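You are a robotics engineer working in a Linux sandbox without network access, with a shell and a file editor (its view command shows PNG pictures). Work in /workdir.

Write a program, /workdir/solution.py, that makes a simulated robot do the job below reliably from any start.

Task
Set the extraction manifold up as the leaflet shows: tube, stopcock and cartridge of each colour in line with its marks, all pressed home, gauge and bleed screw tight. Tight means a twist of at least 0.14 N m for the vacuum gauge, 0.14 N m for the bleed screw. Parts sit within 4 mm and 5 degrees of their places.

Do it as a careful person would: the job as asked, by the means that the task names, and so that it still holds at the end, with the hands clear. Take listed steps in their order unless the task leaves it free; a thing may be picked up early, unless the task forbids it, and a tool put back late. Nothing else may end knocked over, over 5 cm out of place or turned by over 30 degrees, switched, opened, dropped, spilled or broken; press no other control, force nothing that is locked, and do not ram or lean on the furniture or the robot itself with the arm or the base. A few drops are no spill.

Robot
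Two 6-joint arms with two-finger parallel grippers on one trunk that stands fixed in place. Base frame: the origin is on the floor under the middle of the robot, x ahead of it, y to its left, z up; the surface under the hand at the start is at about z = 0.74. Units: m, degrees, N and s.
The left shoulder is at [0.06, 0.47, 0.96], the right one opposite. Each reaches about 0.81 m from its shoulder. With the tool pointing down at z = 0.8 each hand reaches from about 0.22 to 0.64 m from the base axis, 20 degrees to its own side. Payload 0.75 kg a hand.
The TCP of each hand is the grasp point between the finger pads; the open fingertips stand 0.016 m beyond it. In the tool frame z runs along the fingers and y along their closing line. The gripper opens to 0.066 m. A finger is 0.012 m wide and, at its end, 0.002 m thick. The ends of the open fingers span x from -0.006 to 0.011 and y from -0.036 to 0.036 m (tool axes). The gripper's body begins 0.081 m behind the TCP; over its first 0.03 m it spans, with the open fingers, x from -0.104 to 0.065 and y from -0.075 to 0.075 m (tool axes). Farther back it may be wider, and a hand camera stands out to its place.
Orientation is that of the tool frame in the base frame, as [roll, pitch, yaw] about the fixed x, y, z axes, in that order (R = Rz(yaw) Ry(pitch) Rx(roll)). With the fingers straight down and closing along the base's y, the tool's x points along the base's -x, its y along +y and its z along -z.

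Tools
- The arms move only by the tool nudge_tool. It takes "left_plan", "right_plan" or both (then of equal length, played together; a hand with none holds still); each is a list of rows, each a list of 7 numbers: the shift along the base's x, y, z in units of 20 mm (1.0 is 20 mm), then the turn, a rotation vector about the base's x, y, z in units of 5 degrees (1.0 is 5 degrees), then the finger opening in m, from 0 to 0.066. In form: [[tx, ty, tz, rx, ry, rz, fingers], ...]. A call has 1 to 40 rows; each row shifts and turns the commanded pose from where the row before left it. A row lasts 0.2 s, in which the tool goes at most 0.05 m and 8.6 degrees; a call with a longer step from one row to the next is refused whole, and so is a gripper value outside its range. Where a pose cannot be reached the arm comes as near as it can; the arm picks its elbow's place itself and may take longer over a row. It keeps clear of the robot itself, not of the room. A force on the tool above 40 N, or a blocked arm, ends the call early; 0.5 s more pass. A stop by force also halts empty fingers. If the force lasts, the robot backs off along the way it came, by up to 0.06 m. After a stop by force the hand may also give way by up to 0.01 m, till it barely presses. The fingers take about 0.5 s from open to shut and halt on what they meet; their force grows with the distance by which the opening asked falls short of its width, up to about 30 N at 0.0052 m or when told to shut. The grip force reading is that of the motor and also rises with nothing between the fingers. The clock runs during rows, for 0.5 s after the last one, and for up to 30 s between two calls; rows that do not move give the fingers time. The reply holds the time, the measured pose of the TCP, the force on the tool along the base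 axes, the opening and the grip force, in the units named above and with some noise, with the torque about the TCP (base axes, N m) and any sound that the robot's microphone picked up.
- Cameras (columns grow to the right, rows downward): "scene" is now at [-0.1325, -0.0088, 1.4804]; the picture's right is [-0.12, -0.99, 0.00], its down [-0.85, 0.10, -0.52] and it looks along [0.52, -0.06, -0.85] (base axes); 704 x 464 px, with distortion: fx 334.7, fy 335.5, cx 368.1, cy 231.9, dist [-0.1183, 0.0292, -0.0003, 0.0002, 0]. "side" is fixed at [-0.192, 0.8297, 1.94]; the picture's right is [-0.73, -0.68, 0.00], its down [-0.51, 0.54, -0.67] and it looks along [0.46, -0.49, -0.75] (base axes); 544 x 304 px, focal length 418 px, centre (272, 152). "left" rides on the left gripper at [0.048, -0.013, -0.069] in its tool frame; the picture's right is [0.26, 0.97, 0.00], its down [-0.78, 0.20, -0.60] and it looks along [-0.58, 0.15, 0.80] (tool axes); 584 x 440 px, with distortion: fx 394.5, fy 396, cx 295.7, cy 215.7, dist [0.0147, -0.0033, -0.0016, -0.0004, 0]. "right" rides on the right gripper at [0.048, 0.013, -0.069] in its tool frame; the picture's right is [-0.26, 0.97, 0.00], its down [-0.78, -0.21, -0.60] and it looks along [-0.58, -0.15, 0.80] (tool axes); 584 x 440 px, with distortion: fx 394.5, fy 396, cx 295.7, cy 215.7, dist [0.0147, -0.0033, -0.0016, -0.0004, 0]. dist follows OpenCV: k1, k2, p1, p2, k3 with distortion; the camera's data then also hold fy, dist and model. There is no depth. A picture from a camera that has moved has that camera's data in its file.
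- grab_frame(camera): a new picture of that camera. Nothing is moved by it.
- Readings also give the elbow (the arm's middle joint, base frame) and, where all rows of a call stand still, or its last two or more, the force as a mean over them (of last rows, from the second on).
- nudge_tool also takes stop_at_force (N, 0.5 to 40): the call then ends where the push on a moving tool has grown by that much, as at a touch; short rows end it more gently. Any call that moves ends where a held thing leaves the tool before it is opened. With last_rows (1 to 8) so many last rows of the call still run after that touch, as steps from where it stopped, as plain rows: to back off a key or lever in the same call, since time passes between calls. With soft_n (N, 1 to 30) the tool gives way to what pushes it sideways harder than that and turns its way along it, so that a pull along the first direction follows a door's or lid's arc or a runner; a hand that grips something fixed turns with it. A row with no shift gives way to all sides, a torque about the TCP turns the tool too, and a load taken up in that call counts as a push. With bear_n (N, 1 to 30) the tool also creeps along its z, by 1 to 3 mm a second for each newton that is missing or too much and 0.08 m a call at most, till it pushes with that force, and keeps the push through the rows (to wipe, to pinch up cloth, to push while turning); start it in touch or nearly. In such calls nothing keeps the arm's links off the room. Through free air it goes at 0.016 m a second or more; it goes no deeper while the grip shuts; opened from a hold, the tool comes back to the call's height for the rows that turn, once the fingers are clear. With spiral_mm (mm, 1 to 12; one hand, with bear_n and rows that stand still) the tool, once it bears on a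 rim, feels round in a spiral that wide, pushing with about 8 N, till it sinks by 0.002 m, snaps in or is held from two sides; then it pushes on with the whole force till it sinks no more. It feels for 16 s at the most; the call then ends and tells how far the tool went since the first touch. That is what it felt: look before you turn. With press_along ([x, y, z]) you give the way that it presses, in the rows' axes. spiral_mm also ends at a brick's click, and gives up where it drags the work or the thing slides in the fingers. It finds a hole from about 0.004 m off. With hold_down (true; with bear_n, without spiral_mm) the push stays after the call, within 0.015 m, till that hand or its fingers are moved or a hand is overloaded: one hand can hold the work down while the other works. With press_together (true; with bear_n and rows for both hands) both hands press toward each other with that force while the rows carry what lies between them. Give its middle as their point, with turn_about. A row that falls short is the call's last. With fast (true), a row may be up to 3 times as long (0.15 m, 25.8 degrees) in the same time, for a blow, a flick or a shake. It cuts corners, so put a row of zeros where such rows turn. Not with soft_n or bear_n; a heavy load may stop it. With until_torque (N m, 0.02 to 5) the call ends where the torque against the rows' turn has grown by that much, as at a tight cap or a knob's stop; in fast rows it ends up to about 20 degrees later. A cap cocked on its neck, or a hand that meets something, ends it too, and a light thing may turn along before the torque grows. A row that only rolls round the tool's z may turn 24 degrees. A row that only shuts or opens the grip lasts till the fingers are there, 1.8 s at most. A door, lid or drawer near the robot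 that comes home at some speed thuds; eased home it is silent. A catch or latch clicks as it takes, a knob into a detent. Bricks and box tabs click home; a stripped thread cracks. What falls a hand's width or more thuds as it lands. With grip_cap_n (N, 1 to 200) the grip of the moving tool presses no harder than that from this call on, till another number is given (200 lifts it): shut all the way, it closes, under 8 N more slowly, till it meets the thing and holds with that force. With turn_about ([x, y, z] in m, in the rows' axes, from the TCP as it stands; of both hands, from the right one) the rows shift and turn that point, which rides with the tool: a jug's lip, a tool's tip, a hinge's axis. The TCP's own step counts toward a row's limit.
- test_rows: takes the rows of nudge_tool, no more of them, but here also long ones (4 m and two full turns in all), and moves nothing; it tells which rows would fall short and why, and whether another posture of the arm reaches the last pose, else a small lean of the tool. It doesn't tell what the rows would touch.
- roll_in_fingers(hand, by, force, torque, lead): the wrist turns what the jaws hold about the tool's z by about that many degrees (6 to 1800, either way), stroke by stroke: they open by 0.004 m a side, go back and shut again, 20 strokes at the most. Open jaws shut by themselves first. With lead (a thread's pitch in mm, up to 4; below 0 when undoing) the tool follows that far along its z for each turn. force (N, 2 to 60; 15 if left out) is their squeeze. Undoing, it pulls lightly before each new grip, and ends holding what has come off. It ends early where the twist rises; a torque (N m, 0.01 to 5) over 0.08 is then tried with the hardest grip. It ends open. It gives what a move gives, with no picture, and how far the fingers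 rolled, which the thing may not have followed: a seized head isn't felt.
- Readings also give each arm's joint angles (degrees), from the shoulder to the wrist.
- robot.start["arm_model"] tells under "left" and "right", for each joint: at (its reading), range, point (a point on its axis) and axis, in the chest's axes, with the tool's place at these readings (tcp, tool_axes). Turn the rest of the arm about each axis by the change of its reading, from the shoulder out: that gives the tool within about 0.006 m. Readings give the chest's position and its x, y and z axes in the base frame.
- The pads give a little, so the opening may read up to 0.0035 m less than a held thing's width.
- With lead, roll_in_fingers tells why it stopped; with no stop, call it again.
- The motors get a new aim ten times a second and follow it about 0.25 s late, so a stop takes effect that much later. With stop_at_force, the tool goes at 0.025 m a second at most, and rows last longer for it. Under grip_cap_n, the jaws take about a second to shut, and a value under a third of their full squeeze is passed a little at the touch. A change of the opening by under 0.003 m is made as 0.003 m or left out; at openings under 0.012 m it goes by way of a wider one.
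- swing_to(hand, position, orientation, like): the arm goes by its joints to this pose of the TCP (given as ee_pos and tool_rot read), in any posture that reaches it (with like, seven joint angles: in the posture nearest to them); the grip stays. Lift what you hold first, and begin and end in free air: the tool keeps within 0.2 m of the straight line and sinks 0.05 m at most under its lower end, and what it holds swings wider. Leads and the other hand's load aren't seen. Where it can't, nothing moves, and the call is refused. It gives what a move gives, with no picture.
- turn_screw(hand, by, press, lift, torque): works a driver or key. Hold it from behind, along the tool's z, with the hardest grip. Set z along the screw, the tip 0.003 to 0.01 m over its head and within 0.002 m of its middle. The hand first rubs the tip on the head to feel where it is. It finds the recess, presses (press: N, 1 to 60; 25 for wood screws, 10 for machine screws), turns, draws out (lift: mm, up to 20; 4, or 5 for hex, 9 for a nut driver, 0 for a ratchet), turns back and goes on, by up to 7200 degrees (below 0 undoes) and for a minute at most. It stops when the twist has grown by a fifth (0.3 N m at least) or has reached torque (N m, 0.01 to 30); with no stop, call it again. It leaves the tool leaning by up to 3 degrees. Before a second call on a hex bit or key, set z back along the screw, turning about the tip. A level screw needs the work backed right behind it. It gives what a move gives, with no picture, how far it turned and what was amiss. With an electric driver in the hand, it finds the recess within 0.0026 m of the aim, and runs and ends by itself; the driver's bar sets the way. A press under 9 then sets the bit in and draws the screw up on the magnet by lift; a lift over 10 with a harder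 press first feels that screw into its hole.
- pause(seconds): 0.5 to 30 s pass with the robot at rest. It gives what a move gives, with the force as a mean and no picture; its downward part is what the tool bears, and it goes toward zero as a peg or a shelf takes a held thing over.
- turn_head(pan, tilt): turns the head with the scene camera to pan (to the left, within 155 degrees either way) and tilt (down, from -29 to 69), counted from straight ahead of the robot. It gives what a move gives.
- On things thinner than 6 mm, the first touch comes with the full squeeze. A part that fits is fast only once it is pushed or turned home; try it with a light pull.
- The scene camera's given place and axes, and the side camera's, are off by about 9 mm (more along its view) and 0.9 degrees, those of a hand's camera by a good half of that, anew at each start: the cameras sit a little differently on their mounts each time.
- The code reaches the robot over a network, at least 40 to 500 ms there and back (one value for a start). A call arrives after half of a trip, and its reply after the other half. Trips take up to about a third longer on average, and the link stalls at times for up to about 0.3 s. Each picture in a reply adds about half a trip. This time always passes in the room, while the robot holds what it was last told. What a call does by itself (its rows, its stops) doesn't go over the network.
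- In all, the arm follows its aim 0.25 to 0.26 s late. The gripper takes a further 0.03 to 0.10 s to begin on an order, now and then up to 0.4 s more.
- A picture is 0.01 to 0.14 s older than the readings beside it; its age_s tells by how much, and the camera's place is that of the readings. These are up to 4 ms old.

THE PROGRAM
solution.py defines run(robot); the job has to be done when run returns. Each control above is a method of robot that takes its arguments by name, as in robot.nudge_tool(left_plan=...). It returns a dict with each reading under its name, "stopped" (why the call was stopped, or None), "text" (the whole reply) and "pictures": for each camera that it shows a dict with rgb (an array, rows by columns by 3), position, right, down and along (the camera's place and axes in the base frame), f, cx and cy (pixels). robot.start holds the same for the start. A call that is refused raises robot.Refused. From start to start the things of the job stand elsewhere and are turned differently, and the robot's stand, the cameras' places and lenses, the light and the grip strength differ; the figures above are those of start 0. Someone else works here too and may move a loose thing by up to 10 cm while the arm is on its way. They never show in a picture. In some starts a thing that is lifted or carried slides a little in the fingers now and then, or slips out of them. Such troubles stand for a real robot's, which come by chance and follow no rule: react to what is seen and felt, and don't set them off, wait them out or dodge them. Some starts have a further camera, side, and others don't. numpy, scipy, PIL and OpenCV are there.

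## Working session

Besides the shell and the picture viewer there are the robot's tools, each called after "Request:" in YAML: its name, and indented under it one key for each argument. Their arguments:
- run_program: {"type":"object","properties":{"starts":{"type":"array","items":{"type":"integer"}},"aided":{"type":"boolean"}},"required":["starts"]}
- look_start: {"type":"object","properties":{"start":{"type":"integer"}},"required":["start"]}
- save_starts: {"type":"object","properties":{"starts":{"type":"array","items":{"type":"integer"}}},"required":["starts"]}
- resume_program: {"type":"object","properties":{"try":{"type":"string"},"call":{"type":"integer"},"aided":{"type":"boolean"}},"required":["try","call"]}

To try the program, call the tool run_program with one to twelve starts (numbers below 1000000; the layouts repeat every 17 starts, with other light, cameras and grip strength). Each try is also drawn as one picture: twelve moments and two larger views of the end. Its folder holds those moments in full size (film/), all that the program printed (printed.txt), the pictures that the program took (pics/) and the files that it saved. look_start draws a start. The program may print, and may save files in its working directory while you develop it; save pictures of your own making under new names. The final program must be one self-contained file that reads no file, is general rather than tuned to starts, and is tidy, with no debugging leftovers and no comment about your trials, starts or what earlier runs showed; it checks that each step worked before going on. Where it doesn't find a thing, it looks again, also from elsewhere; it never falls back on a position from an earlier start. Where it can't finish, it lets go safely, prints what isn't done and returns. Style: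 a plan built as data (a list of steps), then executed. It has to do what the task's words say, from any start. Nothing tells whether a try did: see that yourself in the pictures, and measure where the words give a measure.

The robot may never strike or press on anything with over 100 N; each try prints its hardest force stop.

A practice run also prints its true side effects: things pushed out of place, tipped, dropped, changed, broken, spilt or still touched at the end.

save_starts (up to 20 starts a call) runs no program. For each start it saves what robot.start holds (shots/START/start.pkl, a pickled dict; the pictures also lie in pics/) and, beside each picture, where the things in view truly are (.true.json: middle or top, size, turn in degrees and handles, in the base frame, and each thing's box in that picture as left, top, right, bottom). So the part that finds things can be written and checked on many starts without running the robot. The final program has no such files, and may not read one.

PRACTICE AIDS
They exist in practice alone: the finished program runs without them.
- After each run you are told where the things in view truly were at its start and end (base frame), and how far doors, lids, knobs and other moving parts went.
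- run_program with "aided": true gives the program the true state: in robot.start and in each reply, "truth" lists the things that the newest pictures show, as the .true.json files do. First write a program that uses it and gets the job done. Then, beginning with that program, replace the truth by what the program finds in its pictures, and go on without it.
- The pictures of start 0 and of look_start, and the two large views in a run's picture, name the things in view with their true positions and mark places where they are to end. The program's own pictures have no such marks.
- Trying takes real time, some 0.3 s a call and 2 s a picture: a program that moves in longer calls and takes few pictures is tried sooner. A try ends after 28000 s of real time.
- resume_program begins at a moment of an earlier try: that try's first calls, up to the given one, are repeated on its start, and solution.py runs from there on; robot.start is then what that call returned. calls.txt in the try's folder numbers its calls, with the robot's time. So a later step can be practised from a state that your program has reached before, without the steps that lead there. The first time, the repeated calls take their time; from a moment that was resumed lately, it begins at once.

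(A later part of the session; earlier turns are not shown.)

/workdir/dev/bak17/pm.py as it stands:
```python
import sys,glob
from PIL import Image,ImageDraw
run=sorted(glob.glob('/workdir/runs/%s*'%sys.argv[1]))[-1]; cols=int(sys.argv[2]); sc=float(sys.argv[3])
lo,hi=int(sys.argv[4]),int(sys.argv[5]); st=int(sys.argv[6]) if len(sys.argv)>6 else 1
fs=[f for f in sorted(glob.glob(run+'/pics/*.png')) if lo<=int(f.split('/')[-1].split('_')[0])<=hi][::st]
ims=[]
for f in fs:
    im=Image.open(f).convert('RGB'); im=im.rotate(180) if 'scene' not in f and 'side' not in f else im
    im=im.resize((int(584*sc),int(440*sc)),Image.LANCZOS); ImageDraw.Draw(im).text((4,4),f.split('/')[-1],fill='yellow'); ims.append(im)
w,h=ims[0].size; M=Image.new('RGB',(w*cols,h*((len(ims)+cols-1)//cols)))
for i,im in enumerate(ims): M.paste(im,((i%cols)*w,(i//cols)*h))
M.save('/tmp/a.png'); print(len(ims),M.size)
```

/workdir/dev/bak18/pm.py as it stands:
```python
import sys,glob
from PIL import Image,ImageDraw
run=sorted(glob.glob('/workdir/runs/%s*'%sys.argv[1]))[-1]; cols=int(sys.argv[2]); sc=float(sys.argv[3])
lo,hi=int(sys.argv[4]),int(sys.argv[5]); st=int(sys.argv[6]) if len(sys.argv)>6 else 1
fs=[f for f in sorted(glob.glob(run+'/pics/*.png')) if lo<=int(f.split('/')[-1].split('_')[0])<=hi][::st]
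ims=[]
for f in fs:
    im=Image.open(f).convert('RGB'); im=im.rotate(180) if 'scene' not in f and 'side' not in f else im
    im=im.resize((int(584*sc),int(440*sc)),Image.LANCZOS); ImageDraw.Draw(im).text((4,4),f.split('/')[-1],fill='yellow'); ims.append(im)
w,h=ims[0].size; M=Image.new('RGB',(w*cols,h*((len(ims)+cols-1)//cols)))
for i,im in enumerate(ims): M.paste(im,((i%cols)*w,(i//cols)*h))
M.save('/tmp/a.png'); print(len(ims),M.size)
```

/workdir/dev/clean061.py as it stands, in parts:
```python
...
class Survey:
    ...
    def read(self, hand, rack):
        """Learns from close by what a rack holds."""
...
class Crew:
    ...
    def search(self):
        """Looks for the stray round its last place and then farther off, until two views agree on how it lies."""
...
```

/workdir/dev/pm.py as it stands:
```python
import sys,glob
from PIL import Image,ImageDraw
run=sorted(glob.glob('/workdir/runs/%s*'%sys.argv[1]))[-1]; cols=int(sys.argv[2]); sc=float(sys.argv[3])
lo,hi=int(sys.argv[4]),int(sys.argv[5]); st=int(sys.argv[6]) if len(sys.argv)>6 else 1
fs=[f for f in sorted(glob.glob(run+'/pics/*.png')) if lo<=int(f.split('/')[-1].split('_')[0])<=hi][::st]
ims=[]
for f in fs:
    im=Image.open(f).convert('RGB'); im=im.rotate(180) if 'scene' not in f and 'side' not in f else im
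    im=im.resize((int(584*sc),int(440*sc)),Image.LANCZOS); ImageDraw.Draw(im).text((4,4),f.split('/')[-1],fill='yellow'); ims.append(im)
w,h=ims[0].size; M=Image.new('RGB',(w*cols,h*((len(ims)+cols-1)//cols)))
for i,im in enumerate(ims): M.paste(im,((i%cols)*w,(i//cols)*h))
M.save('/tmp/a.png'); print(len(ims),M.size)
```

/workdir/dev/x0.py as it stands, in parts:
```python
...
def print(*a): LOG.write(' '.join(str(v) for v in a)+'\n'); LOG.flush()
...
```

```bash
cd /workdir/dev; python pm.py 060_start126 9 0.24 618 754; cd ../runs; python - <<'E'
import re,glob,collections
C=collections.Counter()
for f in sorted(glob.glob('/workdir/runs/05[2378]_*/log.txt')):
    ls=open(f).read().split('\n'); prev=None
    for i,l in enumerate(ls):
        if '=====' in l: prev=None
        m=re.search(r'cartridge in lid \[(.*?)\].*foot (\[.*?\])',l)
        if m: prev=m.group(1).split()[2],m.group(2)
        m=re.search(r'(PUSH|TOP) (\d+) (True|False)',l)
        if m and prev and m.group(3)=='True': C[prev]+=1
for k,v in sorted(C.items(),key=str): print('just before the snap',k,v)
E
grep -n "snapped" ../dev/p5_arm.py
```

```text
53 (1260, 630)
just before the snap ('175.', '[0.878, 0.953]') 2
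just before the snap ('176.', '[0.878, 0.953]') 4
just before the snap ('176.', '[0.879, 0.953]') 8
just before the snap ('176.', '[0.879, 0.954]') 3
just before the snap ('177.', '[0.879, 0.954]') 2
just before the snap ('177.', '[0.88, 0.954]') 3
just before the snap ('177.', '[0.88, 0.955]') 2
just before the snap ('178.', '[0.88, 0.955]') 9
just before the snap ('178.', '[0.88, 0.956]') 1
just before the snap ('178.', '[0.881, 0.955]') 36
just before the snap ('178.', '[0.881, 0.956]') 4
just before the snap ('179.', '[0.881, 0.956]') 4
just before the snap ('179.', '[0.882, 0.956]') 15
just before the snap ('179.', '[0.882, 0.957]') 1
101:        self.offsets, self.shift, self.snapped = np.zeros(6), np.zeros(3), False
117:        self.snapped = self.snapped or "snap" in reply.get("text", "")
```

View /tmp/a.png

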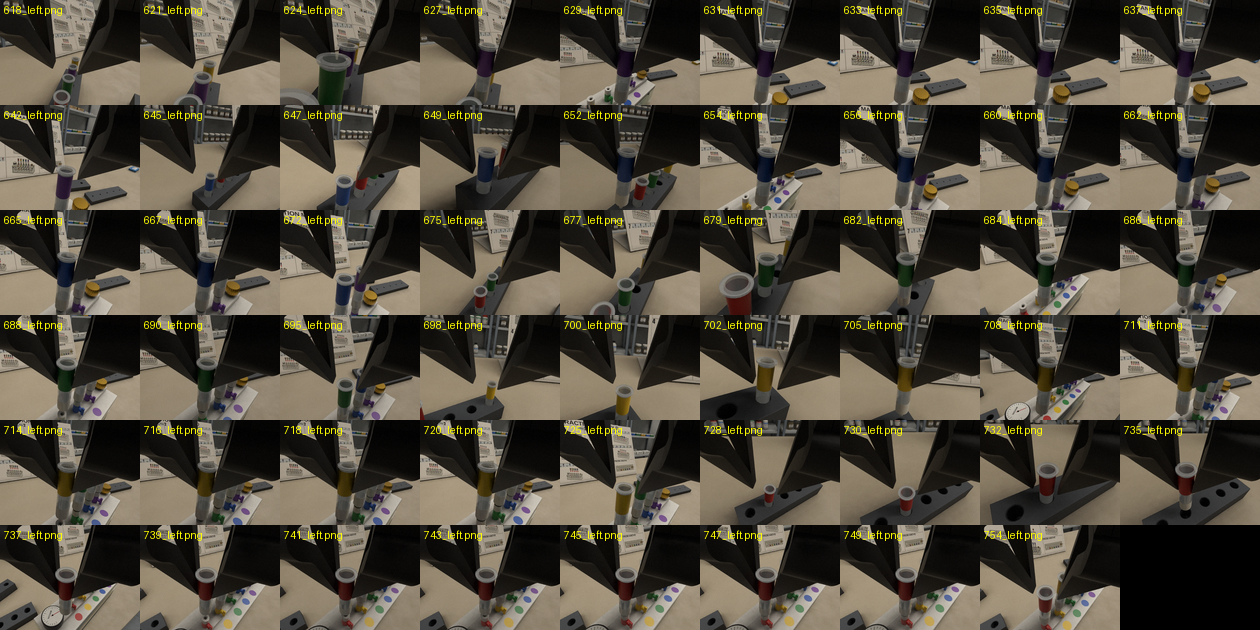

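Request:
run_program:
  starts: [129,135,136,137,138,139,140,141,142,143,144,146]
  aided: false

```text
start 129: the program ran to its end; ended at 1544 s after 738 calls; force stops 0; side effects: none; picture: runs/061_start129/film.png
truly, at the start (base frame, m): manifold tank middle [0.459, -0.129, 0.787], turned 168.0 degrees; tube carrier middle [0.275, 0.111, 0.782], turned 76.0 degrees; manifold lid middle [0.288, -0.394, 0.765], turned -83.0 degrees; red collection tube middle [0.376, 0.154, 0.781], turned -91.0 degrees; yellow collection tube middle [0.378, 0.265, 0.781], turned -91.0 degrees; green collection tube middle [0.376, 0.117, 0.781], turned -91.0 degrees; blue collection tube middle [0.377, 0.228, 0.781], turned -91.0 degrees; purple collection tube middle [0.377, 0.191, 0.781], turned -91.0 degrees; red stopcock middle [0.394, -0.314, 0.766], turned -87.0 degrees; red cartridge middle [0.534, 0.247, 0.781], turned -75.0 degrees; yellow stopcock middle [0.396, -0.351, 0.766], turned -87.0 degrees; yellow cartridge middle [0.563, 0.14, 0.781], turned -75.0 degrees; green stopcock middle [0.39, -0.24, 0.766], turned -87.0 degrees; green cartridge middle [0.544, 0.211, 0.781], turned -75.0 degrees; blue stopcock middle [0.397, -0.388, 0.766], turned -87.0 degrees; blue cartridge middle [0.524, 0.283, 0.781], turned -75.0 degrees
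truly, at the end (base frame, m): manifold tank middle [0.297, -0.05, 0.787], turned -93.0 degrees; tube carrier middle [0.298, -0.052, 0.788], turned 87.0 degrees; manifold lid middle [0.298, -0.044, 0.832], turned 87.0 degrees; red collection tube middle [0.295, -0.12, 0.787], turned -110.0 degrees; yellow collection tube middle [0.297, -0.086, 0.787], turned -137.0 degrees; green collection tube middle [0.299, -0.052, 0.787], turned -138.0 degrees; blue collection tube middle [0.3, -0.018, 0.787], turned -138.0 degrees; purple collection tube middle [0.302, 0.016, 0.787], turned -137.0 degrees; red stopcock middle [0.298, -0.118, 0.867], turned 87.0 degrees; red cartridge middle [0.294, -0.118, 0.914], turned -62.0 degrees; yellow stopcock middle [0.3, -0.084, 0.867], turned 87.0 degrees; yellow cartridge middle [0.296, -0.084, 0.914], turned -78.0 degrees; green stopcock middle [0.302, -0.05, 0.867], turned 88.0 degrees; green cartridge middle [0.298, -0.05, 0.914], turned -108.0 degrees; blue stopcock middle [0.304, -0.016, 0.867], turned 87.0 degrees; blue cartridge middle [0.299, -0.016, 0.914], turned -123.0 degrees
Done: find the things
Done: bring the tank within reach for the carrier
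Done: set the carrier into the tank
Done: bring the tank within reach for the tubes
Done: put the tubes into the carrier
Done: bring the tank within reach for the lid and its parts
Done: put the lid on
Done: screw the gauge in
Done: screw the bleed screw in
Done: press the stopcocks home
Done: press the cartridges home
Done: take the hands away

start 135: the program ran to its end; ended at 1782 s after 729 calls; force stops 1, the hardest at 45 N; side effects: none; picture: runs/061_start135/film.png
truly, at the start (base frame, m): manifold tank middle [0.526, 0.0, 0.787], turned -43.0 degrees; tube carrier middle [0.334, 0.295, 0.782], turned -87.0 degrees; manifold lid middle [0.318, -0.368, 0.765], turned -93.0 degrees; red collection tube middle [0.42, 0.216, 0.781], turned -87.0 degrees; yellow collection tube middle [0.414, 0.327, 0.781], turned -87.0 degrees; green collection tube middle [0.422, 0.179, 0.781], turned -87.0 degrees; blue collection tube middle [0.416, 0.29, 0.781], turned -87.0 degrees; purple collection tube middle [0.418, 0.253, 0.781], turned -87.0 degrees; red stopcock middle [0.46, -0.288, 0.766], turned -121.0 degrees; red cartridge middle [0.523, 0.279, 0.781], turned -94.0 degrees; yellow stopcock middle [0.442, -0.32, 0.766], turned -121.0 degrees; yellow cartridge middle [0.516, 0.169, 0.781], turned -94.0 degrees; green stopcock middle [0.498, -0.224, 0.766], turned -121.0 degrees; green cartridge middle [0.521, 0.242, 0.781], turned -94.0 degrees; blue stopcock middle [0.423, -0.352, 0.766], turned -121.0 degrees; blue cartridge middle [0.526, 0.316, 0.781], turned -94.0 degrees
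truly, at the end (base frame, m): manifold tank middle [0.352, 0.01, 0.787], turned -83.0 degrees; tube carrier middle [0.353, 0.008, 0.788], turned -83.0 degrees; manifold lid middle [0.352, 0.004, 0.832], turned -84.0 degrees; green collection tube middle [0.353, 0.008, 0.787], turned -109.0 degrees; red stopcock middle [0.34, 0.077, 0.867], turned -85.0 degrees; red cartridge middle [0.344, 0.077, 0.914], turned -144.0 degrees; yellow stopcock middle [0.343, 0.043, 0.867], turned -85.0 degrees; yellow cartridge middle [0.348, 0.044, 0.914], turned -113.0 degrees; green stopcock middle [0.347, 0.009, 0.867], turned -83.0 degrees; green cartridge middle [0.352, 0.01, 0.914], turned -84.0 degrees; blue stopcock middle [0.351, -0.024, 0.867], turned -86.0 degrees; blue cartridge middle [0.356, -0.024, 0.914], turned -98.0 degrees; purple stopcock middle [0.355, -0.058, 0.867], turned -85.0 degrees; purple cartridge middle [0.359, -0.058, 0.914], turned -69.0 degrees; vacuum gauge middle [0.339, 0.125, 0.867], turned -23.0 degrees; bleed screw middle [0.365, -0.105, 0.864], turned -10.0 degrees
Done: find the things
Done: bring the tank within reach for the carrier
Done: set the carrier into the tank
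Done: bring the tank within reach for the tubes
Done: put the tubes into the carrier
Done: bring the tank within reach for the lid and its parts
Done: put the lid on
Done: screw the gauge in
Done: screw the bleed screw in
Done: press the stopcocks home
Done: press the cartridges home
Done: take the hands away

start 136: the program ran to its end; ended at 224 s after 81 calls; force stops 0; side effects: wj tank lid is still touched; picture: runs/061_start136/film.png
truly, at the start (base frame, m): manifold tank middle [0.427, -0.066, 0.787], turned -105.0 degrees; tube carrier middle [0.434, 0.249, 0.782], turned -80.0 degrees; manifold lid middle [0.406, -0.397, 0.765], turned -91.0 degrees; red collection tube middle [0.574, 0.169, 0.781], turned -76.0 degrees; yellow collection tube middle [0.547, 0.277, 0.781], turned -76.0 degrees; green collection tube middle [0.582, 0.133, 0.781], turned -76.0 degrees; blue collection tube middle [0.556, 0.241, 0.781], turned -76.0 degrees; purple collection tube middle [0.565, 0.205, 0.781], turned -76.0 degrees; red stopcock middle [0.56, -0.278, 0.766], turned -90.0 degrees; red cartridge middle [0.666, 0.256, 0.781], turned -86.0 degrees; yellow stopcock middle [0.56, -0.315, 0.766], turned -90.0 degrees; yellow cartridge middle [0.673, 0.146, 0.781], turned -86.0 degrees; green stopcock middle [0.56, -0.204, 0.766], turned -90.0 degrees; green cartridge middle [0.668, 0.219, 0.781], turned -86.0 degrees; blue stopcock middle [0.561, -0.352, 0.766], turned -90.0 degrees; blue cartridge middle [0.664, 0.293, 0.781], turned -86.0 degrees
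truly, at the end (base frame, m): manifold tank middle [0.427, -0.066, 0.787], turned -105.0 degrees; tube carrier middle [0.58, 0.424, 0.782], turned 16.0 degrees; manifold lid middle [0.295, -0.471, 0.999], turned -180.0 degrees; red collection tube middle [0.574, 0.169, 0.781], turned -76.0 degrees; yellow collection tube middle [0.547, 0.277, 0.781], turned -76.0 degrees; green collection tube middle [0.582, 0.133, 0.781], turned -76.0 degrees; blue collection tube middle [0.556, 0.241, 0.781], turned -76.0 degrees; purple collection tube middle [0.565, 0.205, 0.781], turned -76.0 degrees; red stopcock middle [0.56, -0.278, 0.766], turned -90.0 degrees; red cartridge middle [0.666, 0.256, 0.781], turned -86.0 degrees; yellow stopcock middle [0.56, -0.315, 0.766], turned -90.0 degrees; yellow cartridge middle [0.673, 0.146, 0.781], turned -86.0 degrees; green stopcock middle [0.56, -0.204, 0.766], turned -90.0 degrees; green cartridge middle [0.668, 0.219, 0.781], turned -86.0 degrees; blue stopcock middle [0.561, -0.352, 0.766], turned -90.0 degrees; blue cartridge middle [0.664, 0.293, 0.781], turned -86.0 degrees
Done: find the things
Trying again: there is no free place on the bench
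Trying again: there is no free place on the bench
Trying again: there is no free place on the bench
Trying again: there is no free place on the bench
Trying again: there is no free place on the bench
Trying again: there is no free place on the bench
Trying again: there is no free place on the bench
Trying again: there is no free place on the bench
Trying again: there is no free place on the bench
Trying again: there is no free place on the bench
Trying again: there is no free place on the bench
Trying again: there is no free place on the bench
Giving up: there is no free place on the bench. Not done: bring the tank within reach for the carrier; set the carrier into the tank; bring the tank within reach for the tubes; put the tubes into the carrier; bring the tank within reach for the lid and its parts; put the lid on; screw the gauge in; screw the bleed screw in; press the stopcocks home; press the cartridges home

start 137: the program ran to its end; ended at 1760 s after 798 calls; force stops 0; side effects: none; picture: runs/061_start137/film.png
truly, at the start (base frame, m): manifold tank middle [0.61, -0.089, 0.787], turned 119.0 degrees; tube carrier middle [0.443, 0.08, 0.782], turned -90.0 degrees; manifold lid middle [0.438, -0.398, 0.765], turned -84.0 degrees; red collection tube middle [0.55, 0.176, 0.781], turned -119.0 degrees; yellow collection tube middle [0.603, 0.273, 0.781], turned -119.0 degrees; green collection tube middle [0.532, 0.143, 0.781], turned -119.0 degrees; blue collection tube middle [0.585, 0.241, 0.781], turned -119.0 degrees; purple collection tube middle [0.567, 0.208, 0.781], turned -119.0 degrees; red stopcock middle [0.56, -0.404, 0.766], turned -77.0 degrees; red cartridge middle [0.68, 0.251, 0.781], turned -82.0 degrees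; yellow stopcock middle [0.568, -0.44, 0.766], turned -77.0 degrees; yellow cartridge middle [0.696, 0.141, 0.781], turned -82.0 degrees; green stopcock middle [0.543, -0.332, 0.766], turned -77.0 degrees; green cartridge middle [0.685, 0.214, 0.781], turned -82.0 degrees; blue stopcock middle [0.577, -0.476, 0.766], turned -77.0 degrees; blue cartridge middle [0.675, 0.287, 0.781], turned -82.0 degrees
truly, at the end (base frame, m): manifold tank middle [0.418, -0.049, 0.787], turned 91.0 degrees; tube carrier middle [0.419, -0.051, 0.788], turned -89.0 degrees; manifold lid middle [0.418, -0.056, 0.832], turned -89.0 degrees; red collection tube middle [0.418, 0.017, 0.787], turned -179.0 degrees; yellow collection tube middle [0.419, -0.017, 0.787], turned 160.0 degrees; green collection tube middle [0.419, -0.051, 0.787], turned -106.0 degrees; blue collection tube middle [0.419, -0.085, 0.787], turned -103.0 degrees; purple collection tube middle [0.419, -0.119, 0.787], turned -179.0 degrees; red stopcock middle [0.413, 0.018, 0.867], turned -90.0 degrees; red cartridge middle [0.417, 0.018, 0.914], turned -119.0 degrees; yellow stopcock middle [0.413, -0.016, 0.867], turned -91.0 degrees; yellow cartridge middle [0.417, -0.016, 0.914], turned -119.0 degrees; green stopcock middle [0.413, -0.05, 0.867], turned -92.0 degrees; green cartridge middle [0.418, -0.05, 0.914], turned -149.0 degrees; blue stopcock middle [0.413, -0.084, 0.867], turned -89.0 degrees; blue cartridge middle [0.418, -0.084, 0.915], turned -119.0 degrees
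Done: find the things
Done: bring the tank within reach for the carrier
Done: set the carrier into the tank
Done: bring the tank within reach for the tubes
Done: put the tubes into the carrier
Done: bring the tank within reach for the lid and its parts
Done: put the lid on
Done: screw the gauge in
Done: screw the bleed screw in
Done: press the stopcocks home
Done: press the cartridges home
Done: take the hands away

start 138: the program ran to its end; ended at 1606 s after 721 calls; force stops 1, the hardest at 40 N; side effects: none; picture: runs/061_start138/film.png
truly, at the start (base frame, m): manifold tank middle [0.387, -0.079, 0.787], turned -160.0 degrees; tube carrier middle [0.265, 0.291, 0.782], turned -86.0 degrees; manifold lid middle [0.296, -0.337, 0.765], turned -88.0 degrees; red collection tube middle [0.419, 0.253, 0.781], turned -63.0 degrees; yellow collection tube middle [0.37, 0.352, 0.781], turned -63.0 degrees; green collection tube middle [0.436, 0.22, 0.781], turned -63.0 degrees; blue collection tube middle [0.386, 0.319, 0.781], turned -63.0 degrees; purple collection tube middle [0.403, 0.286, 0.781], turned -63.0 degrees; red stopcock middle [0.41, -0.357, 0.766], turned -96.0 degrees; red cartridge middle [0.515, 0.328, 0.781], turned -87.0 degrees; yellow stopcock middle [0.405, -0.394, 0.766], turned -96.0 degrees; yellow cartridge middle [0.521, 0.217, 0.781], turned -87.0 degrees; green stopcock middle [0.418, -0.283, 0.766], turned -96.0 degrees; green cartridge middle [0.517, 0.291, 0.781], turned -87.0 degrees; blue stopcock middle [0.401, -0.431, 0.766], turned -96.0 degrees; blue cartridge middle [0.513, 0.365, 0.781], turned -87.0 degrees
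truly, at the end (base frame, m): manifold tank middle [0.313, -0.024, 0.787], turned -91.0 degrees; tube carrier middle [0.313, -0.025, 0.788], turned -90.0 degrees; manifold lid middle [0.311, -0.031, 0.832], turned -91.0 degrees; red collection tube middle [0.314, 0.043, 0.787], turned -117.0 degrees; yellow collection tube middle [0.313, 0.009, 0.787], turned -135.0 degrees; green collection tube middle [0.314, -0.025, 0.787], turned -116.0 degrees; blue collection tube middle [0.313, -0.058, 0.787], turned -108.0 degrees; purple collection tube middle [0.313, -0.093, 0.787], turned -90.0 degrees; red stopcock middle [0.308, 0.043, 0.867], turned -89.0 degrees; red cartridge middle [0.313, 0.042, 0.914], turned -150.0 degrees; yellow stopcock middle [0.307, 0.009, 0.867], turned -92.0 degrees; yellow cartridge middle [0.312, 0.008, 0.914], turned -120.0 degrees; green stopcock middle [0.307, -0.025, 0.867], turned -91.0 degrees; green cartridge middle [0.312, -0.026, 0.914], turned -91.0 degrees; blue stopcock middle [0.307, -0.059, 0.867], turned -92.0 degrees; blue cartridge middle [0.311, -0.059, 0.914], turned -105.0 degrees
Done: find the things
Done: bring the tank within reach for the carrier
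Done: set the carrier into the tank
Done: bring the tank within reach for the tubes
Done: put the tubes into the carrier
Done: bring the tank within reach for the lid and its parts
Done: put the lid on
Done: screw the gauge in
Done: screw the bleed screw in
Done: press the stopcocks home
Done: press the cartridges home
Done: take the hands away

start 139: the program ran to its end; ended at 1463 s after 758 calls; force stops 2, the hardest at 42 N; side effects: none; picture: runs/061_start139/film.png
truly, at the start (base frame, m): manifold tank middle [0.423, 0.066, 0.787], turned 169.0 degrees; tube carrier middle [0.314, 0.318, 0.782], turned -91.0 degrees; manifold lid middle [0.345, -0.202, 0.765], turned 80.0 degrees; red collection tube middle [0.409, 0.211, 0.781], turned -92.0 degrees; yellow collection tube middle [0.414, 0.322, 0.781], turned -92.0 degrees; green collection tube middle [0.408, 0.174, 0.781], turned -92.0 degrees; blue collection tube middle [0.412, 0.285, 0.781], turned -92.0 degrees; purple collection tube middle [0.411, 0.248, 0.781], turned -92.0 degrees; red stopcock middle [0.473, -0.22, 0.766], turned -88.0 degrees; red cartridge middle [0.547, 0.323, 0.781], turned -102.0 degrees; yellow stopcock middle [0.475, -0.257, 0.766], turned -88.0 degrees; yellow cartridge middle [0.524, 0.214, 0.781], turned -102.0 degrees; green stopcock middle [0.471, -0.146, 0.766], turned -88.0 degrees; green cartridge middle [0.539, 0.287, 0.781], turned -102.0 degrees; blue stopcock middle [0.476, -0.294, 0.766], turned -88.0 degrees; blue cartridge middle [0.555, 0.359, 0.781], turned -102.0 degrees
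truly, at the end (base frame, m): manifold tank middle [0.329, -0.045, 0.787], turned 88.0 degrees; tube carrier middle [0.328, -0.045, 0.788], turned -92.0 degrees; manifold lid middle [0.329, -0.051, 0.832], turned -93.0 degrees; red collection tube middle [0.331, 0.024, 0.787], turned -158.0 degrees; green collection tube middle [0.328, -0.045, 0.787], turned -137.0 degrees; red stopcock middle [0.328, 0.023, 0.867], turned -87.0 degrees; red cartridge middle [0.332, 0.023, 0.914], turned -152.0 degrees; yellow stopcock middle [0.326, -0.011, 0.867], turned -92.0 degrees; yellow cartridge middle [0.331, -0.011, 0.914], turned -137.0 degrees; green stopcock middle [0.325, -0.045, 0.867], turned -92.0 degrees; green cartridge middle [0.329, -0.045, 0.914], turned 162.0 degrees; blue stopcock middle [0.323, -0.079, 0.867], turned -93.0 degrees; blue cartridge middle [0.328, -0.079, 0.914], turned -122.0 degrees; purple stopcock middle [0.321, -0.113, 0.867], turned -94.0 degrees; purple cartridge middle [0.326, -0.113, 0.914], turned -65.0 degrees; vacuum gauge middle [0.334, 0.071, 0.867], turned -91.0 degrees
Done: find the things
Done: bring the tank within reach for the carrier
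Done: set the carrier into the tank
Done: bring the tank within reach for the tubes
Done: put the tubes into the carrier
Done: bring the tank within reach for the lid and its parts
Done: put the lid on
Done: screw the gauge in
Done: screw the bleed screw in
Done: press the stopcocks home
Done: press the cartridges home
Done: take the hands away

start 140: the program ran to its end; ended at 2061 s after 972 calls; force stops 0; side effects: none; picture: runs/061_start140/film.png
truly, at the start (base frame, m): manifold tank middle [0.464, -0.133, 0.787], turned -93.0 degrees; tube carrier middle [0.326, 0.245, 0.782], turned -97.0 degrees; manifold lid middle [0.302, -0.445, 0.765], turned -96.0 degrees; red collection tube middle [0.435, 0.142, 0.781], turned -85.0 degrees; yellow collection tube middle [0.424, 0.253, 0.781], turned -85.0 degrees; green collection tube middle [0.438, 0.105, 0.781], turned -85.0 degrees; blue collection tube middle [0.428, 0.216, 0.781], turned -85.0 degrees; purple collection tube middle [0.431, 0.179, 0.781], turned -85.0 degrees; red stopcock middle [0.434, -0.413, 0.766], turned -95.0 degrees; red cartridge middle [0.532, 0.189, 0.781], turned -105.0 degrees; yellow stopcock middle [0.431, -0.45, 0.766], turned -95.0 degrees; yellow cartridge middle [0.503, 0.082, 0.781], turned -105.0 degrees; green stopcock middle [0.44, -0.339, 0.766], turned -95.0 degrees; green cartridge middle [0.523, 0.154, 0.781], turned -105.0 degrees; blue stopcock middle [0.428, -0.487, 0.766], turned -95.0 degrees; blue cartridge middle [0.542, 0.225, 0.781], turned -105.0 degrees
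truly, at the end (base frame, m): manifold tank middle [0.305, -0.058, 0.787], turned -93.0 degrees; tube carrier middle [0.305, -0.06, 0.788], turned -93.0 degrees; manifold lid middle [0.304, -0.064, 0.832], turned -93.0 degrees; red collection tube middle [0.309, 0.008, 0.787], turned -138.0 degrees; yellow collection tube middle [0.307, -0.026, 0.787], turned -155.0 degrees; green collection tube middle [0.306, -0.059, 0.787], turned -120.0 degrees; blue collection tube middle [0.303, -0.094, 0.787], turned -108.0 degrees; purple collection tube middle [0.302, -0.128, 0.787], turned -119.0 degrees; red stopcock middle [0.303, 0.01, 0.867], turned -93.0 degrees; red cartridge middle [0.308, 0.009, 0.914], turned -138.0 degrees; yellow stopcock middle [0.301, -0.024, 0.867], turned -94.0 degrees; yellow cartridge middle [0.306, -0.024, 0.914], turned -122.0 degrees; green stopcock middle [0.299, -0.058, 0.867], turned -93.0 degrees; green cartridge middle [0.304, -0.058, 0.914], turned -77.0 degrees; blue stopcock middle [0.298, -0.092, 0.867], turned -94.0 degrees; blue cartridge middle [0.302, -0.092, 0.914], turned -123.0 degrees
Done: find the things
Done: bring the tank within reach for the carrier
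Done: set the carrier into the tank
Done: bring the tank within reach for the tubes
Done: put the tubes into the carrier
Done: bring the tank within reach for the lid and its parts
Done: put the lid on
Trying again: the gauge has slipped out of the fingers
Done: screw the gauge in
Trying again: the bleed screw has swung in the fingers
Trying again: the bleed screw does not go into its hole
Trying again: the bleed screw does not go into its hole
Trying again: the brass bleed screw was not found
Trying again: the bleed screw has slipped out of the fingers
Trying again: the brass bleed screw was not found
Done: screw the bleed screw in
Done: press the stopcocks home
Done: press the cartridges home
Done: take the hands away

start 141: the program ran to its end; ended at 1539 s after 725 calls; force stops 0; side effects: none; picture: runs/061_start141/film.png
truly, at the start (base frame, m): manifold tank middle [0.524, -0.037, 0.787], turned 7.0 degrees; tube carrier middle [0.383, 0.399, 0.782], turned 87.0 degrees; manifold lid middle [0.374, -0.279, 0.765], turned -89.0 degrees; red collection tube middle [0.486, 0.253, 0.781], turned -82.0 degrees; yellow collection tube middle [0.47, 0.363, 0.781], turned -82.0 degrees; green collection tube middle [0.491, 0.216, 0.781], turned -82.0 degrees; blue collection tube middle [0.475, 0.326, 0.781], turned -82.0 degrees; purple collection tube middle [0.48, 0.289, 0.781], turned -82.0 degrees; red stopcock middle [0.516, -0.275, 0.766], turned -96.0 degrees; red cartridge middle [0.658, 0.359, 0.781], turned -89.0 degrees; yellow stopcock middle [0.512, -0.312, 0.766], turned -96.0 degrees; yellow cartridge middle [0.66, 0.248, 0.781], turned -89.0 degrees; green stopcock middle [0.524, -0.201, 0.766], turned -96.0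 degrees; green cartridge middle [0.659, 0.322, 0.781], turned -89.0 degrees; blue stopcock middle [0.508, -0.348, 0.766], turned -96.0 degrees; blue cartridge middle [0.658, 0.396, 0.781], turned -89.0 degrees
truly, at the end (base frame, m): manifold tank middle [0.383, 0.035, 0.787], turned 95.0 degrees; tube carrier middle [0.385, 0.034, 0.788], turned -85.0 degrees; manifold lid middle [0.383, 0.028, 0.832], turned -84.0 degrees; red collection tube middle [0.379, 0.102, 0.787], turned -152.0 degrees; yellow collection tube middle [0.382, 0.067, 0.787], turned -150.0 degrees; green collection tube middle [0.385, 0.033, 0.787], turned -129.0 degrees; blue collection tube middle [0.388, -0.001, 0.787], turned -129.0 degrees; purple collection tube middle [0.391, -0.034, 0.787], turned -174.0 degrees; red stopcock middle [0.371, 0.101, 0.867], turned -85.0 degrees; red cartridge middle [0.377, 0.101, 0.914], turned -129.0 degrees; yellow stopcock middle [0.375, 0.067, 0.867], turned -82.0 degrees; yellow cartridge middle [0.38, 0.068, 0.914], turned -130.0 degrees; green stopcock middle [0.378, 0.034, 0.867], turned -85.0 degrees; green cartridge middle [0.383, 0.033, 0.915], turned -176.0 degrees; blue stopcock middle [0.381, 0.0, 0.867], turned -85.0 degrees; blue cartridge middle [0.386, 0.0, 0.914], turned -100.0 degrees
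Done: find the things
Done: bring the tank within reach for the carrier
Done: set the carrier into the tank
Done: bring the tank within reach for the tubes
Done: put the tubes into the carrier
Done: bring the tank within reach for the lid and its parts
Done: put the lid on
Done: screw the gauge in
Done: screw the bleed screw in
Done: press the stopcocks home
Done: press the cartridges home
Done: take the hands away

start 142: the program ran to its end; ended at 1491 s after 703 calls; force stops 0; side effects: none; picture: runs/061_start142/film.png
truly, at the start (base frame, m): manifold tank middle [0.491, -0.054, 0.787], turned -105.0 degrees; tube carrier middle [0.298, 0.302, 0.782], turned -95.0 degrees; manifold lid middle [0.283, -0.06, 0.765], turned 95.0 degrees; red collection tube middle [0.399, 0.226, 0.781], turned -101.0 degrees; yellow collection tube middle [0.419, 0.335, 0.781], turned -101.0 degrees; green collection tube middle [0.392, 0.189, 0.781], turned -101.0 degrees; blue collection tube middle [0.412, 0.298, 0.781], turned -101.0 degrees; purple collection tube middle [0.406, 0.262, 0.781], turned -101.0 degrees; red stopcock middle [0.391, -0.343, 0.766], turned -87.0 degrees; red cartridge middle [0.521, 0.257, 0.781], turned -68.0 degrees; yellow stopcock middle [0.393, -0.38, 0.766], turned -87.0 degrees; yellow cartridge middle [0.563, 0.155, 0.781], turned -68.0 degrees; green stopcock middle [0.388, -0.269, 0.766], turned -87.0 degrees; green cartridge middle [0.535, 0.223, 0.781], turned -68.0 degrees; blue stopcock middle [0.395, -0.417, 0.766], turned -87.0 degrees; blue cartridge middle [0.507, 0.292, 0.781], turned -68.0 degrees
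truly, at the end (base frame, m): manifold tank middle [0.379, -0.025, 0.787], turned -86.0 degrees; tube carrier middle [0.379, -0.026, 0.788], turned -86.0 degrees; manifold lid middle [0.378, -0.03, 0.832], turned -86.0 degrees; red collection tube middle [0.375, 0.042, 0.787], turned -148.0 degrees; yellow collection tube middle [0.376, 0.008, 0.787], turned -153.0 degrees; green collection tube middle [0.378, -0.026, 0.787], turned -175.0 degrees; blue collection tube middle [0.381, -0.06, 0.787], turned 168.0 degrees; purple collection tube middle [0.383, -0.094, 0.787], turned 168.0 degrees; red stopcock middle [0.369, 0.043, 0.867], turned -86.0 degrees; red cartridge middle [0.374, 0.043, 0.914], turned -101.0 degrees; yellow stopcock middle [0.371, 0.009, 0.867], turned -87.0 degrees; yellow cartridge middle [0.376, 0.009, 0.914], turned -87.0 degrees; green stopcock middle [0.373, -0.025, 0.867], turned -86.0 degrees; green cartridge middle [0.378, -0.024, 0.914], turned -71.0 degrees; blue stopcock middle [0.376, -0.059, 0.867], turned -85.0 degrees; blue cartridge middle [0.38, -0.058, 0.914], turned -71.0 degrees
Done: find the things
Done: bring the tank within reach for the carrier
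Done: set the carrier into the tank
Done: bring the tank within reach for the tubes
Done: put the tubes into the carrier
Done: bring the tank within reach for the lid and its parts
Done: put the lid on
Done: screw the gauge in
Done: screw the bleed screw in
Done: press the stopcocks home
Done: press the cartridges home
Done: take the hands away

start 143: the program ran to its end; ended at 1392 s after 715 calls; force stops 0; side effects: none; picture: runs/061_start143/film.png
truly, at the start (base frame, m): manifold tank middle [0.515, -0.019, 0.787], turned -50.0 degrees; tube carrier middle [0.38, 0.275, 0.782], turned 88.0 degrees; manifold lid middle [0.403, -0.314, 0.765], turned -91.0 degrees; red collection tube middle [0.505, 0.198, 0.781], turned -88.0 degrees; yellow collection tube middle [0.501, 0.309, 0.781], turned -88.0 degrees; green collection tube middle [0.507, 0.161, 0.781], turned -88.0 degrees; blue collection tube middle [0.502, 0.272, 0.781], turned -88.0 degrees; purple collection tube middle [0.504, 0.235, 0.781], turned -88.0 degrees; red stopcock middle [0.499, -0.349, 0.766], turned -103.0 degrees; red cartridge middle [0.61, 0.294, 0.781], turned -65.0 degrees; yellow stopcock middle [0.491, -0.386, 0.766], turned -103.0 degrees; yellow cartridge middle [0.656, 0.193, 0.781], turned -65.0 degrees; green stopcock middle [0.515, -0.277, 0.766], turned -103.0 degrees; green cartridge middle [0.625, 0.26, 0.781], turned -65.0 degrees; blue stopcock middle [0.483, -0.422, 0.766], turned -103.0 degrees; blue cartridge middle [0.594, 0.328, 0.781], turned -65.0 degrees
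truly, at the end (base frame, m): manifold tank middle [0.39, 0.006, 0.787], turned -89.0 degrees; tube carrier middle [0.391, 0.004, 0.788], turned -89.0 degrees; manifold lid middle [0.389, -0.001, 0.832], turned -89.0 degrees; red collection tube middle [0.39, 0.072, 0.787], turned -151.0 degrees; yellow collection tube middle [0.391, 0.039, 0.787], turned -153.0 degrees; green collection tube middle [0.391, 0.004, 0.787], turned -134.0 degrees; blue collection tube middle [0.392, -0.029, 0.787], turned -178.0 degrees; purple collection tube middle [0.393, -0.064, 0.787], turned -163.0 degrees; red stopcock middle [0.383, 0.073, 0.867], turned -89.0 degrees; red cartridge middle [0.388, 0.072, 0.914], turned -104.0 degrees; yellow stopcock middle [0.384, 0.039, 0.867], turned -89.0 degrees; yellow cartridge middle [0.389, 0.039, 0.914], turned -103.0 degrees; green stopcock middle [0.384, 0.005, 0.867], turned -89.0 degrees; green cartridge middle [0.389, 0.005, 0.914], turned -74.0 degrees; blue stopcock middle [0.385, -0.029, 0.867], turned -89.0 degrees; blue cartridge middle [0.389, -0.029, 0.914], turned -104.0 degrees
Done: find the things
Done: bring the tank within reach for the carrier
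Done: set the carrier into the tank
Done: bring the tank within reach for the tubes
Done: put the tubes into the carrier
Done: bring the tank within reach for the lid and its parts
Done: put the lid on
Done: screw the gauge in
Done: screw the bleed screw in
Done: press the stopcocks home
Done: press the cartridges home
Done: take the hands away

start 144: the program ran to its end; ended at 1880 s after 845 calls; force stops 2, the hardest at 44 N; side effects: none; picture: runs/061_start144/film.png
truly, at the start (base frame, m): manifold tank middle [0.579, -0.027, 0.787], turned -70.0 degrees; tube carrier middle [0.392, 0.092, 0.782], turned 76.0 degrees; manifold lid middle [0.398, -0.257, 0.765], turned -93.0 degrees; red collection tube middle [0.533, 0.259, 0.781], turned -79.0 degrees; yellow collection tube middle [0.512, 0.368, 0.781], turned -79.0 degrees; green collection tube middle [0.54, 0.223, 0.781], turned -79.0 degrees; blue collection tube middle [0.519, 0.332, 0.781], turned -79.0 degrees; purple collection tube middle [0.526, 0.295, 0.781], turned -79.0 degrees; red stopcock middle [0.491, -0.336, 0.766], turned -89.0 degrees; red cartridge middle [0.634, 0.292, 0.781], turned -80.0 degrees; yellow stopcock middle [0.491, -0.373, 0.766], turned -89.0 degrees; yellow cartridge middle [0.654, 0.183, 0.781], turned -80.0 degrees; green stopcock middle [0.49, -0.262, 0.766], turned -89.0 degrees; green cartridge middle [0.64, 0.255, 0.781], turned -80.0 degrees; blue stopcock middle [0.492, -0.41, 0.766], turned -89.0 degrees; blue cartridge middle [0.627, 0.328, 0.781], turned -80.0 degrees
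truly, at the end (base frame, m): manifold tank middle [0.369, -0.025, 0.787], turned -92.0 degrees; tube carrier middle [0.37, -0.026, 0.788], turned -92.0 degrees; manifold lid middle [0.368, -0.031, 0.832], turned -92.0 degrees; red collection tube middle [0.373, 0.042, 0.787], turned -155.0 degrees; yellow collection tube middle [0.371, 0.009, 0.787], turned -154.0 degrees; green collection tube middle [0.37, -0.026, 0.787], turned -45.0 degrees; blue collection tube middle [0.37, -0.059, 0.787], turned 180.0 degrees; purple collection tube middle [0.368, -0.093, 0.787], turned -165.0 degrees; red stopcock middle [0.366, 0.043, 0.867], turned -92.0 degrees; red cartridge middle [0.37, 0.042, 0.914], turned -106.0 degrees; yellow stopcock middle [0.365, 0.009, 0.867], turned -91.0 degrees; yellow cartridge middle [0.37, 0.008, 0.914], turned -122.0 degrees; green stopcock middle [0.364, -0.025, 0.867], turned -91.0 degrees; green cartridge middle [0.368, -0.025, 0.914], turned -77.0 degrees; blue stopcock middle [0.363, -0.059, 0.867], turned -92.0 degrees; blue cartridge middle [0.367, -0.06, 0.914], turned -122.0 degrees
Done: find the things
Done: bring the tank within reach for the carrier
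Trying again: the carrier has moved
Done: set the carrier into the tank
Done: bring the tank within reach for the tubes
Done: put the tubes into the carrier
Done: bring the tank within reach for the lid and its parts
Done: put the lid on
Done: screw the gauge in
Done: screw the bleed screw in
Done: press the stopcocks home
Done: press the cartridges home
Done: take the hands away

start 146: the program ran to its end; ended at 1593 s after 771 calls; force stops 2, the hardest at 43 N; side effects: none; picture: runs/061_start146/film.png
truly, at the start (base frame, m): manifold tank middle [0.459, -0.129, 0.787], turned 168.0 degrees; tube carrier middle [0.275, 0.111, 0.782], turned 76.0 degrees; manifold lid middle [0.288, -0.394, 0.765], turned -83.0 degrees; red collection tube middle [0.376, 0.154, 0.781], turned -91.0 degrees; yellow collection tube middle [0.378, 0.265, 0.781], turned -91.0 degrees; green collection tube middle [0.376, 0.117, 0.781], turned -91.0 degrees; blue collection tube middle [0.377, 0.228, 0.781], turned -91.0 degrees; purple collection tube middle [0.377, 0.191, 0.781], turned -91.0 degrees; red stopcock middle [0.394, -0.314, 0.766], turned -87.0 degrees; red cartridge middle [0.534, 0.247, 0.781], turned -75.0 degrees; yellow stopcock middle [0.396, -0.351, 0.766], turned -87.0 degrees; yellow cartridge middle [0.563, 0.14, 0.781], turned -75.0 degrees; green stopcock middle [0.39, -0.24, 0.766], turned -87.0 degrees; green cartridge middle [0.544, 0.211, 0.781], turned -75.0 degrees; blue stopcock middle [0.397, -0.388, 0.766], turned -87.0 degrees; blue cartridge middle [0.524, 0.283, 0.781], turned -75.0 degrees
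truly, at the end (base frame, m): manifold tank middle [0.276, -0.054, 0.787], turned -96.0 degrees; tube carrier middle [0.277, -0.055, 0.788], turned 84.0 degrees; manifold lid middle [0.278, -0.049, 0.832], turned 84.0 degrees; red collection tube middle [0.269, -0.123, 0.787], turned -112.0 degrees; yellow collection tube middle [0.274, -0.089, 0.787], turned -140.0 degrees; green collection tube middle [0.277, -0.056, 0.787], turned -141.0 degrees; blue collection tube middle [0.281, -0.022, 0.787], turned -142.0 degrees; purple collection tube middle [0.285, 0.012, 0.787], turned -141.0 degrees; red stopcock middle [0.274, -0.123, 0.867], turned 84.0 degrees; red cartridge middle [0.27, -0.123, 0.914], turned -70.0 degrees; yellow stopcock middle [0.278, -0.09, 0.867], turned 84.0 degrees; yellow cartridge middle [0.274, -0.089, 0.914], turned -82.0 degrees; green stopcock middle [0.282, -0.056, 0.867], turned 85.0 degrees; green cartridge middle [0.278, -0.055, 0.914], turned -111.0 degrees; blue stopcock middle [0.286, -0.022, 0.867], turned 85.0 degrees; blue cartridge middle [0.281, -0.021, 0.914], turned -111.0 degrees
Done: find the things
Done: bring the tank within reach for the carrier
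Done: set the carrier into the tank
Done: bring the tank within reach for the tubes
Done: put the tubes into the carrier
Done: bring the tank within reach for the lid and its parts
Done: put the lid on
Done: screw the gauge in
Done: screw the bleed screw in
Done: press the stopcocks home
Done: press the cartridges home
Done: take the hands away
```

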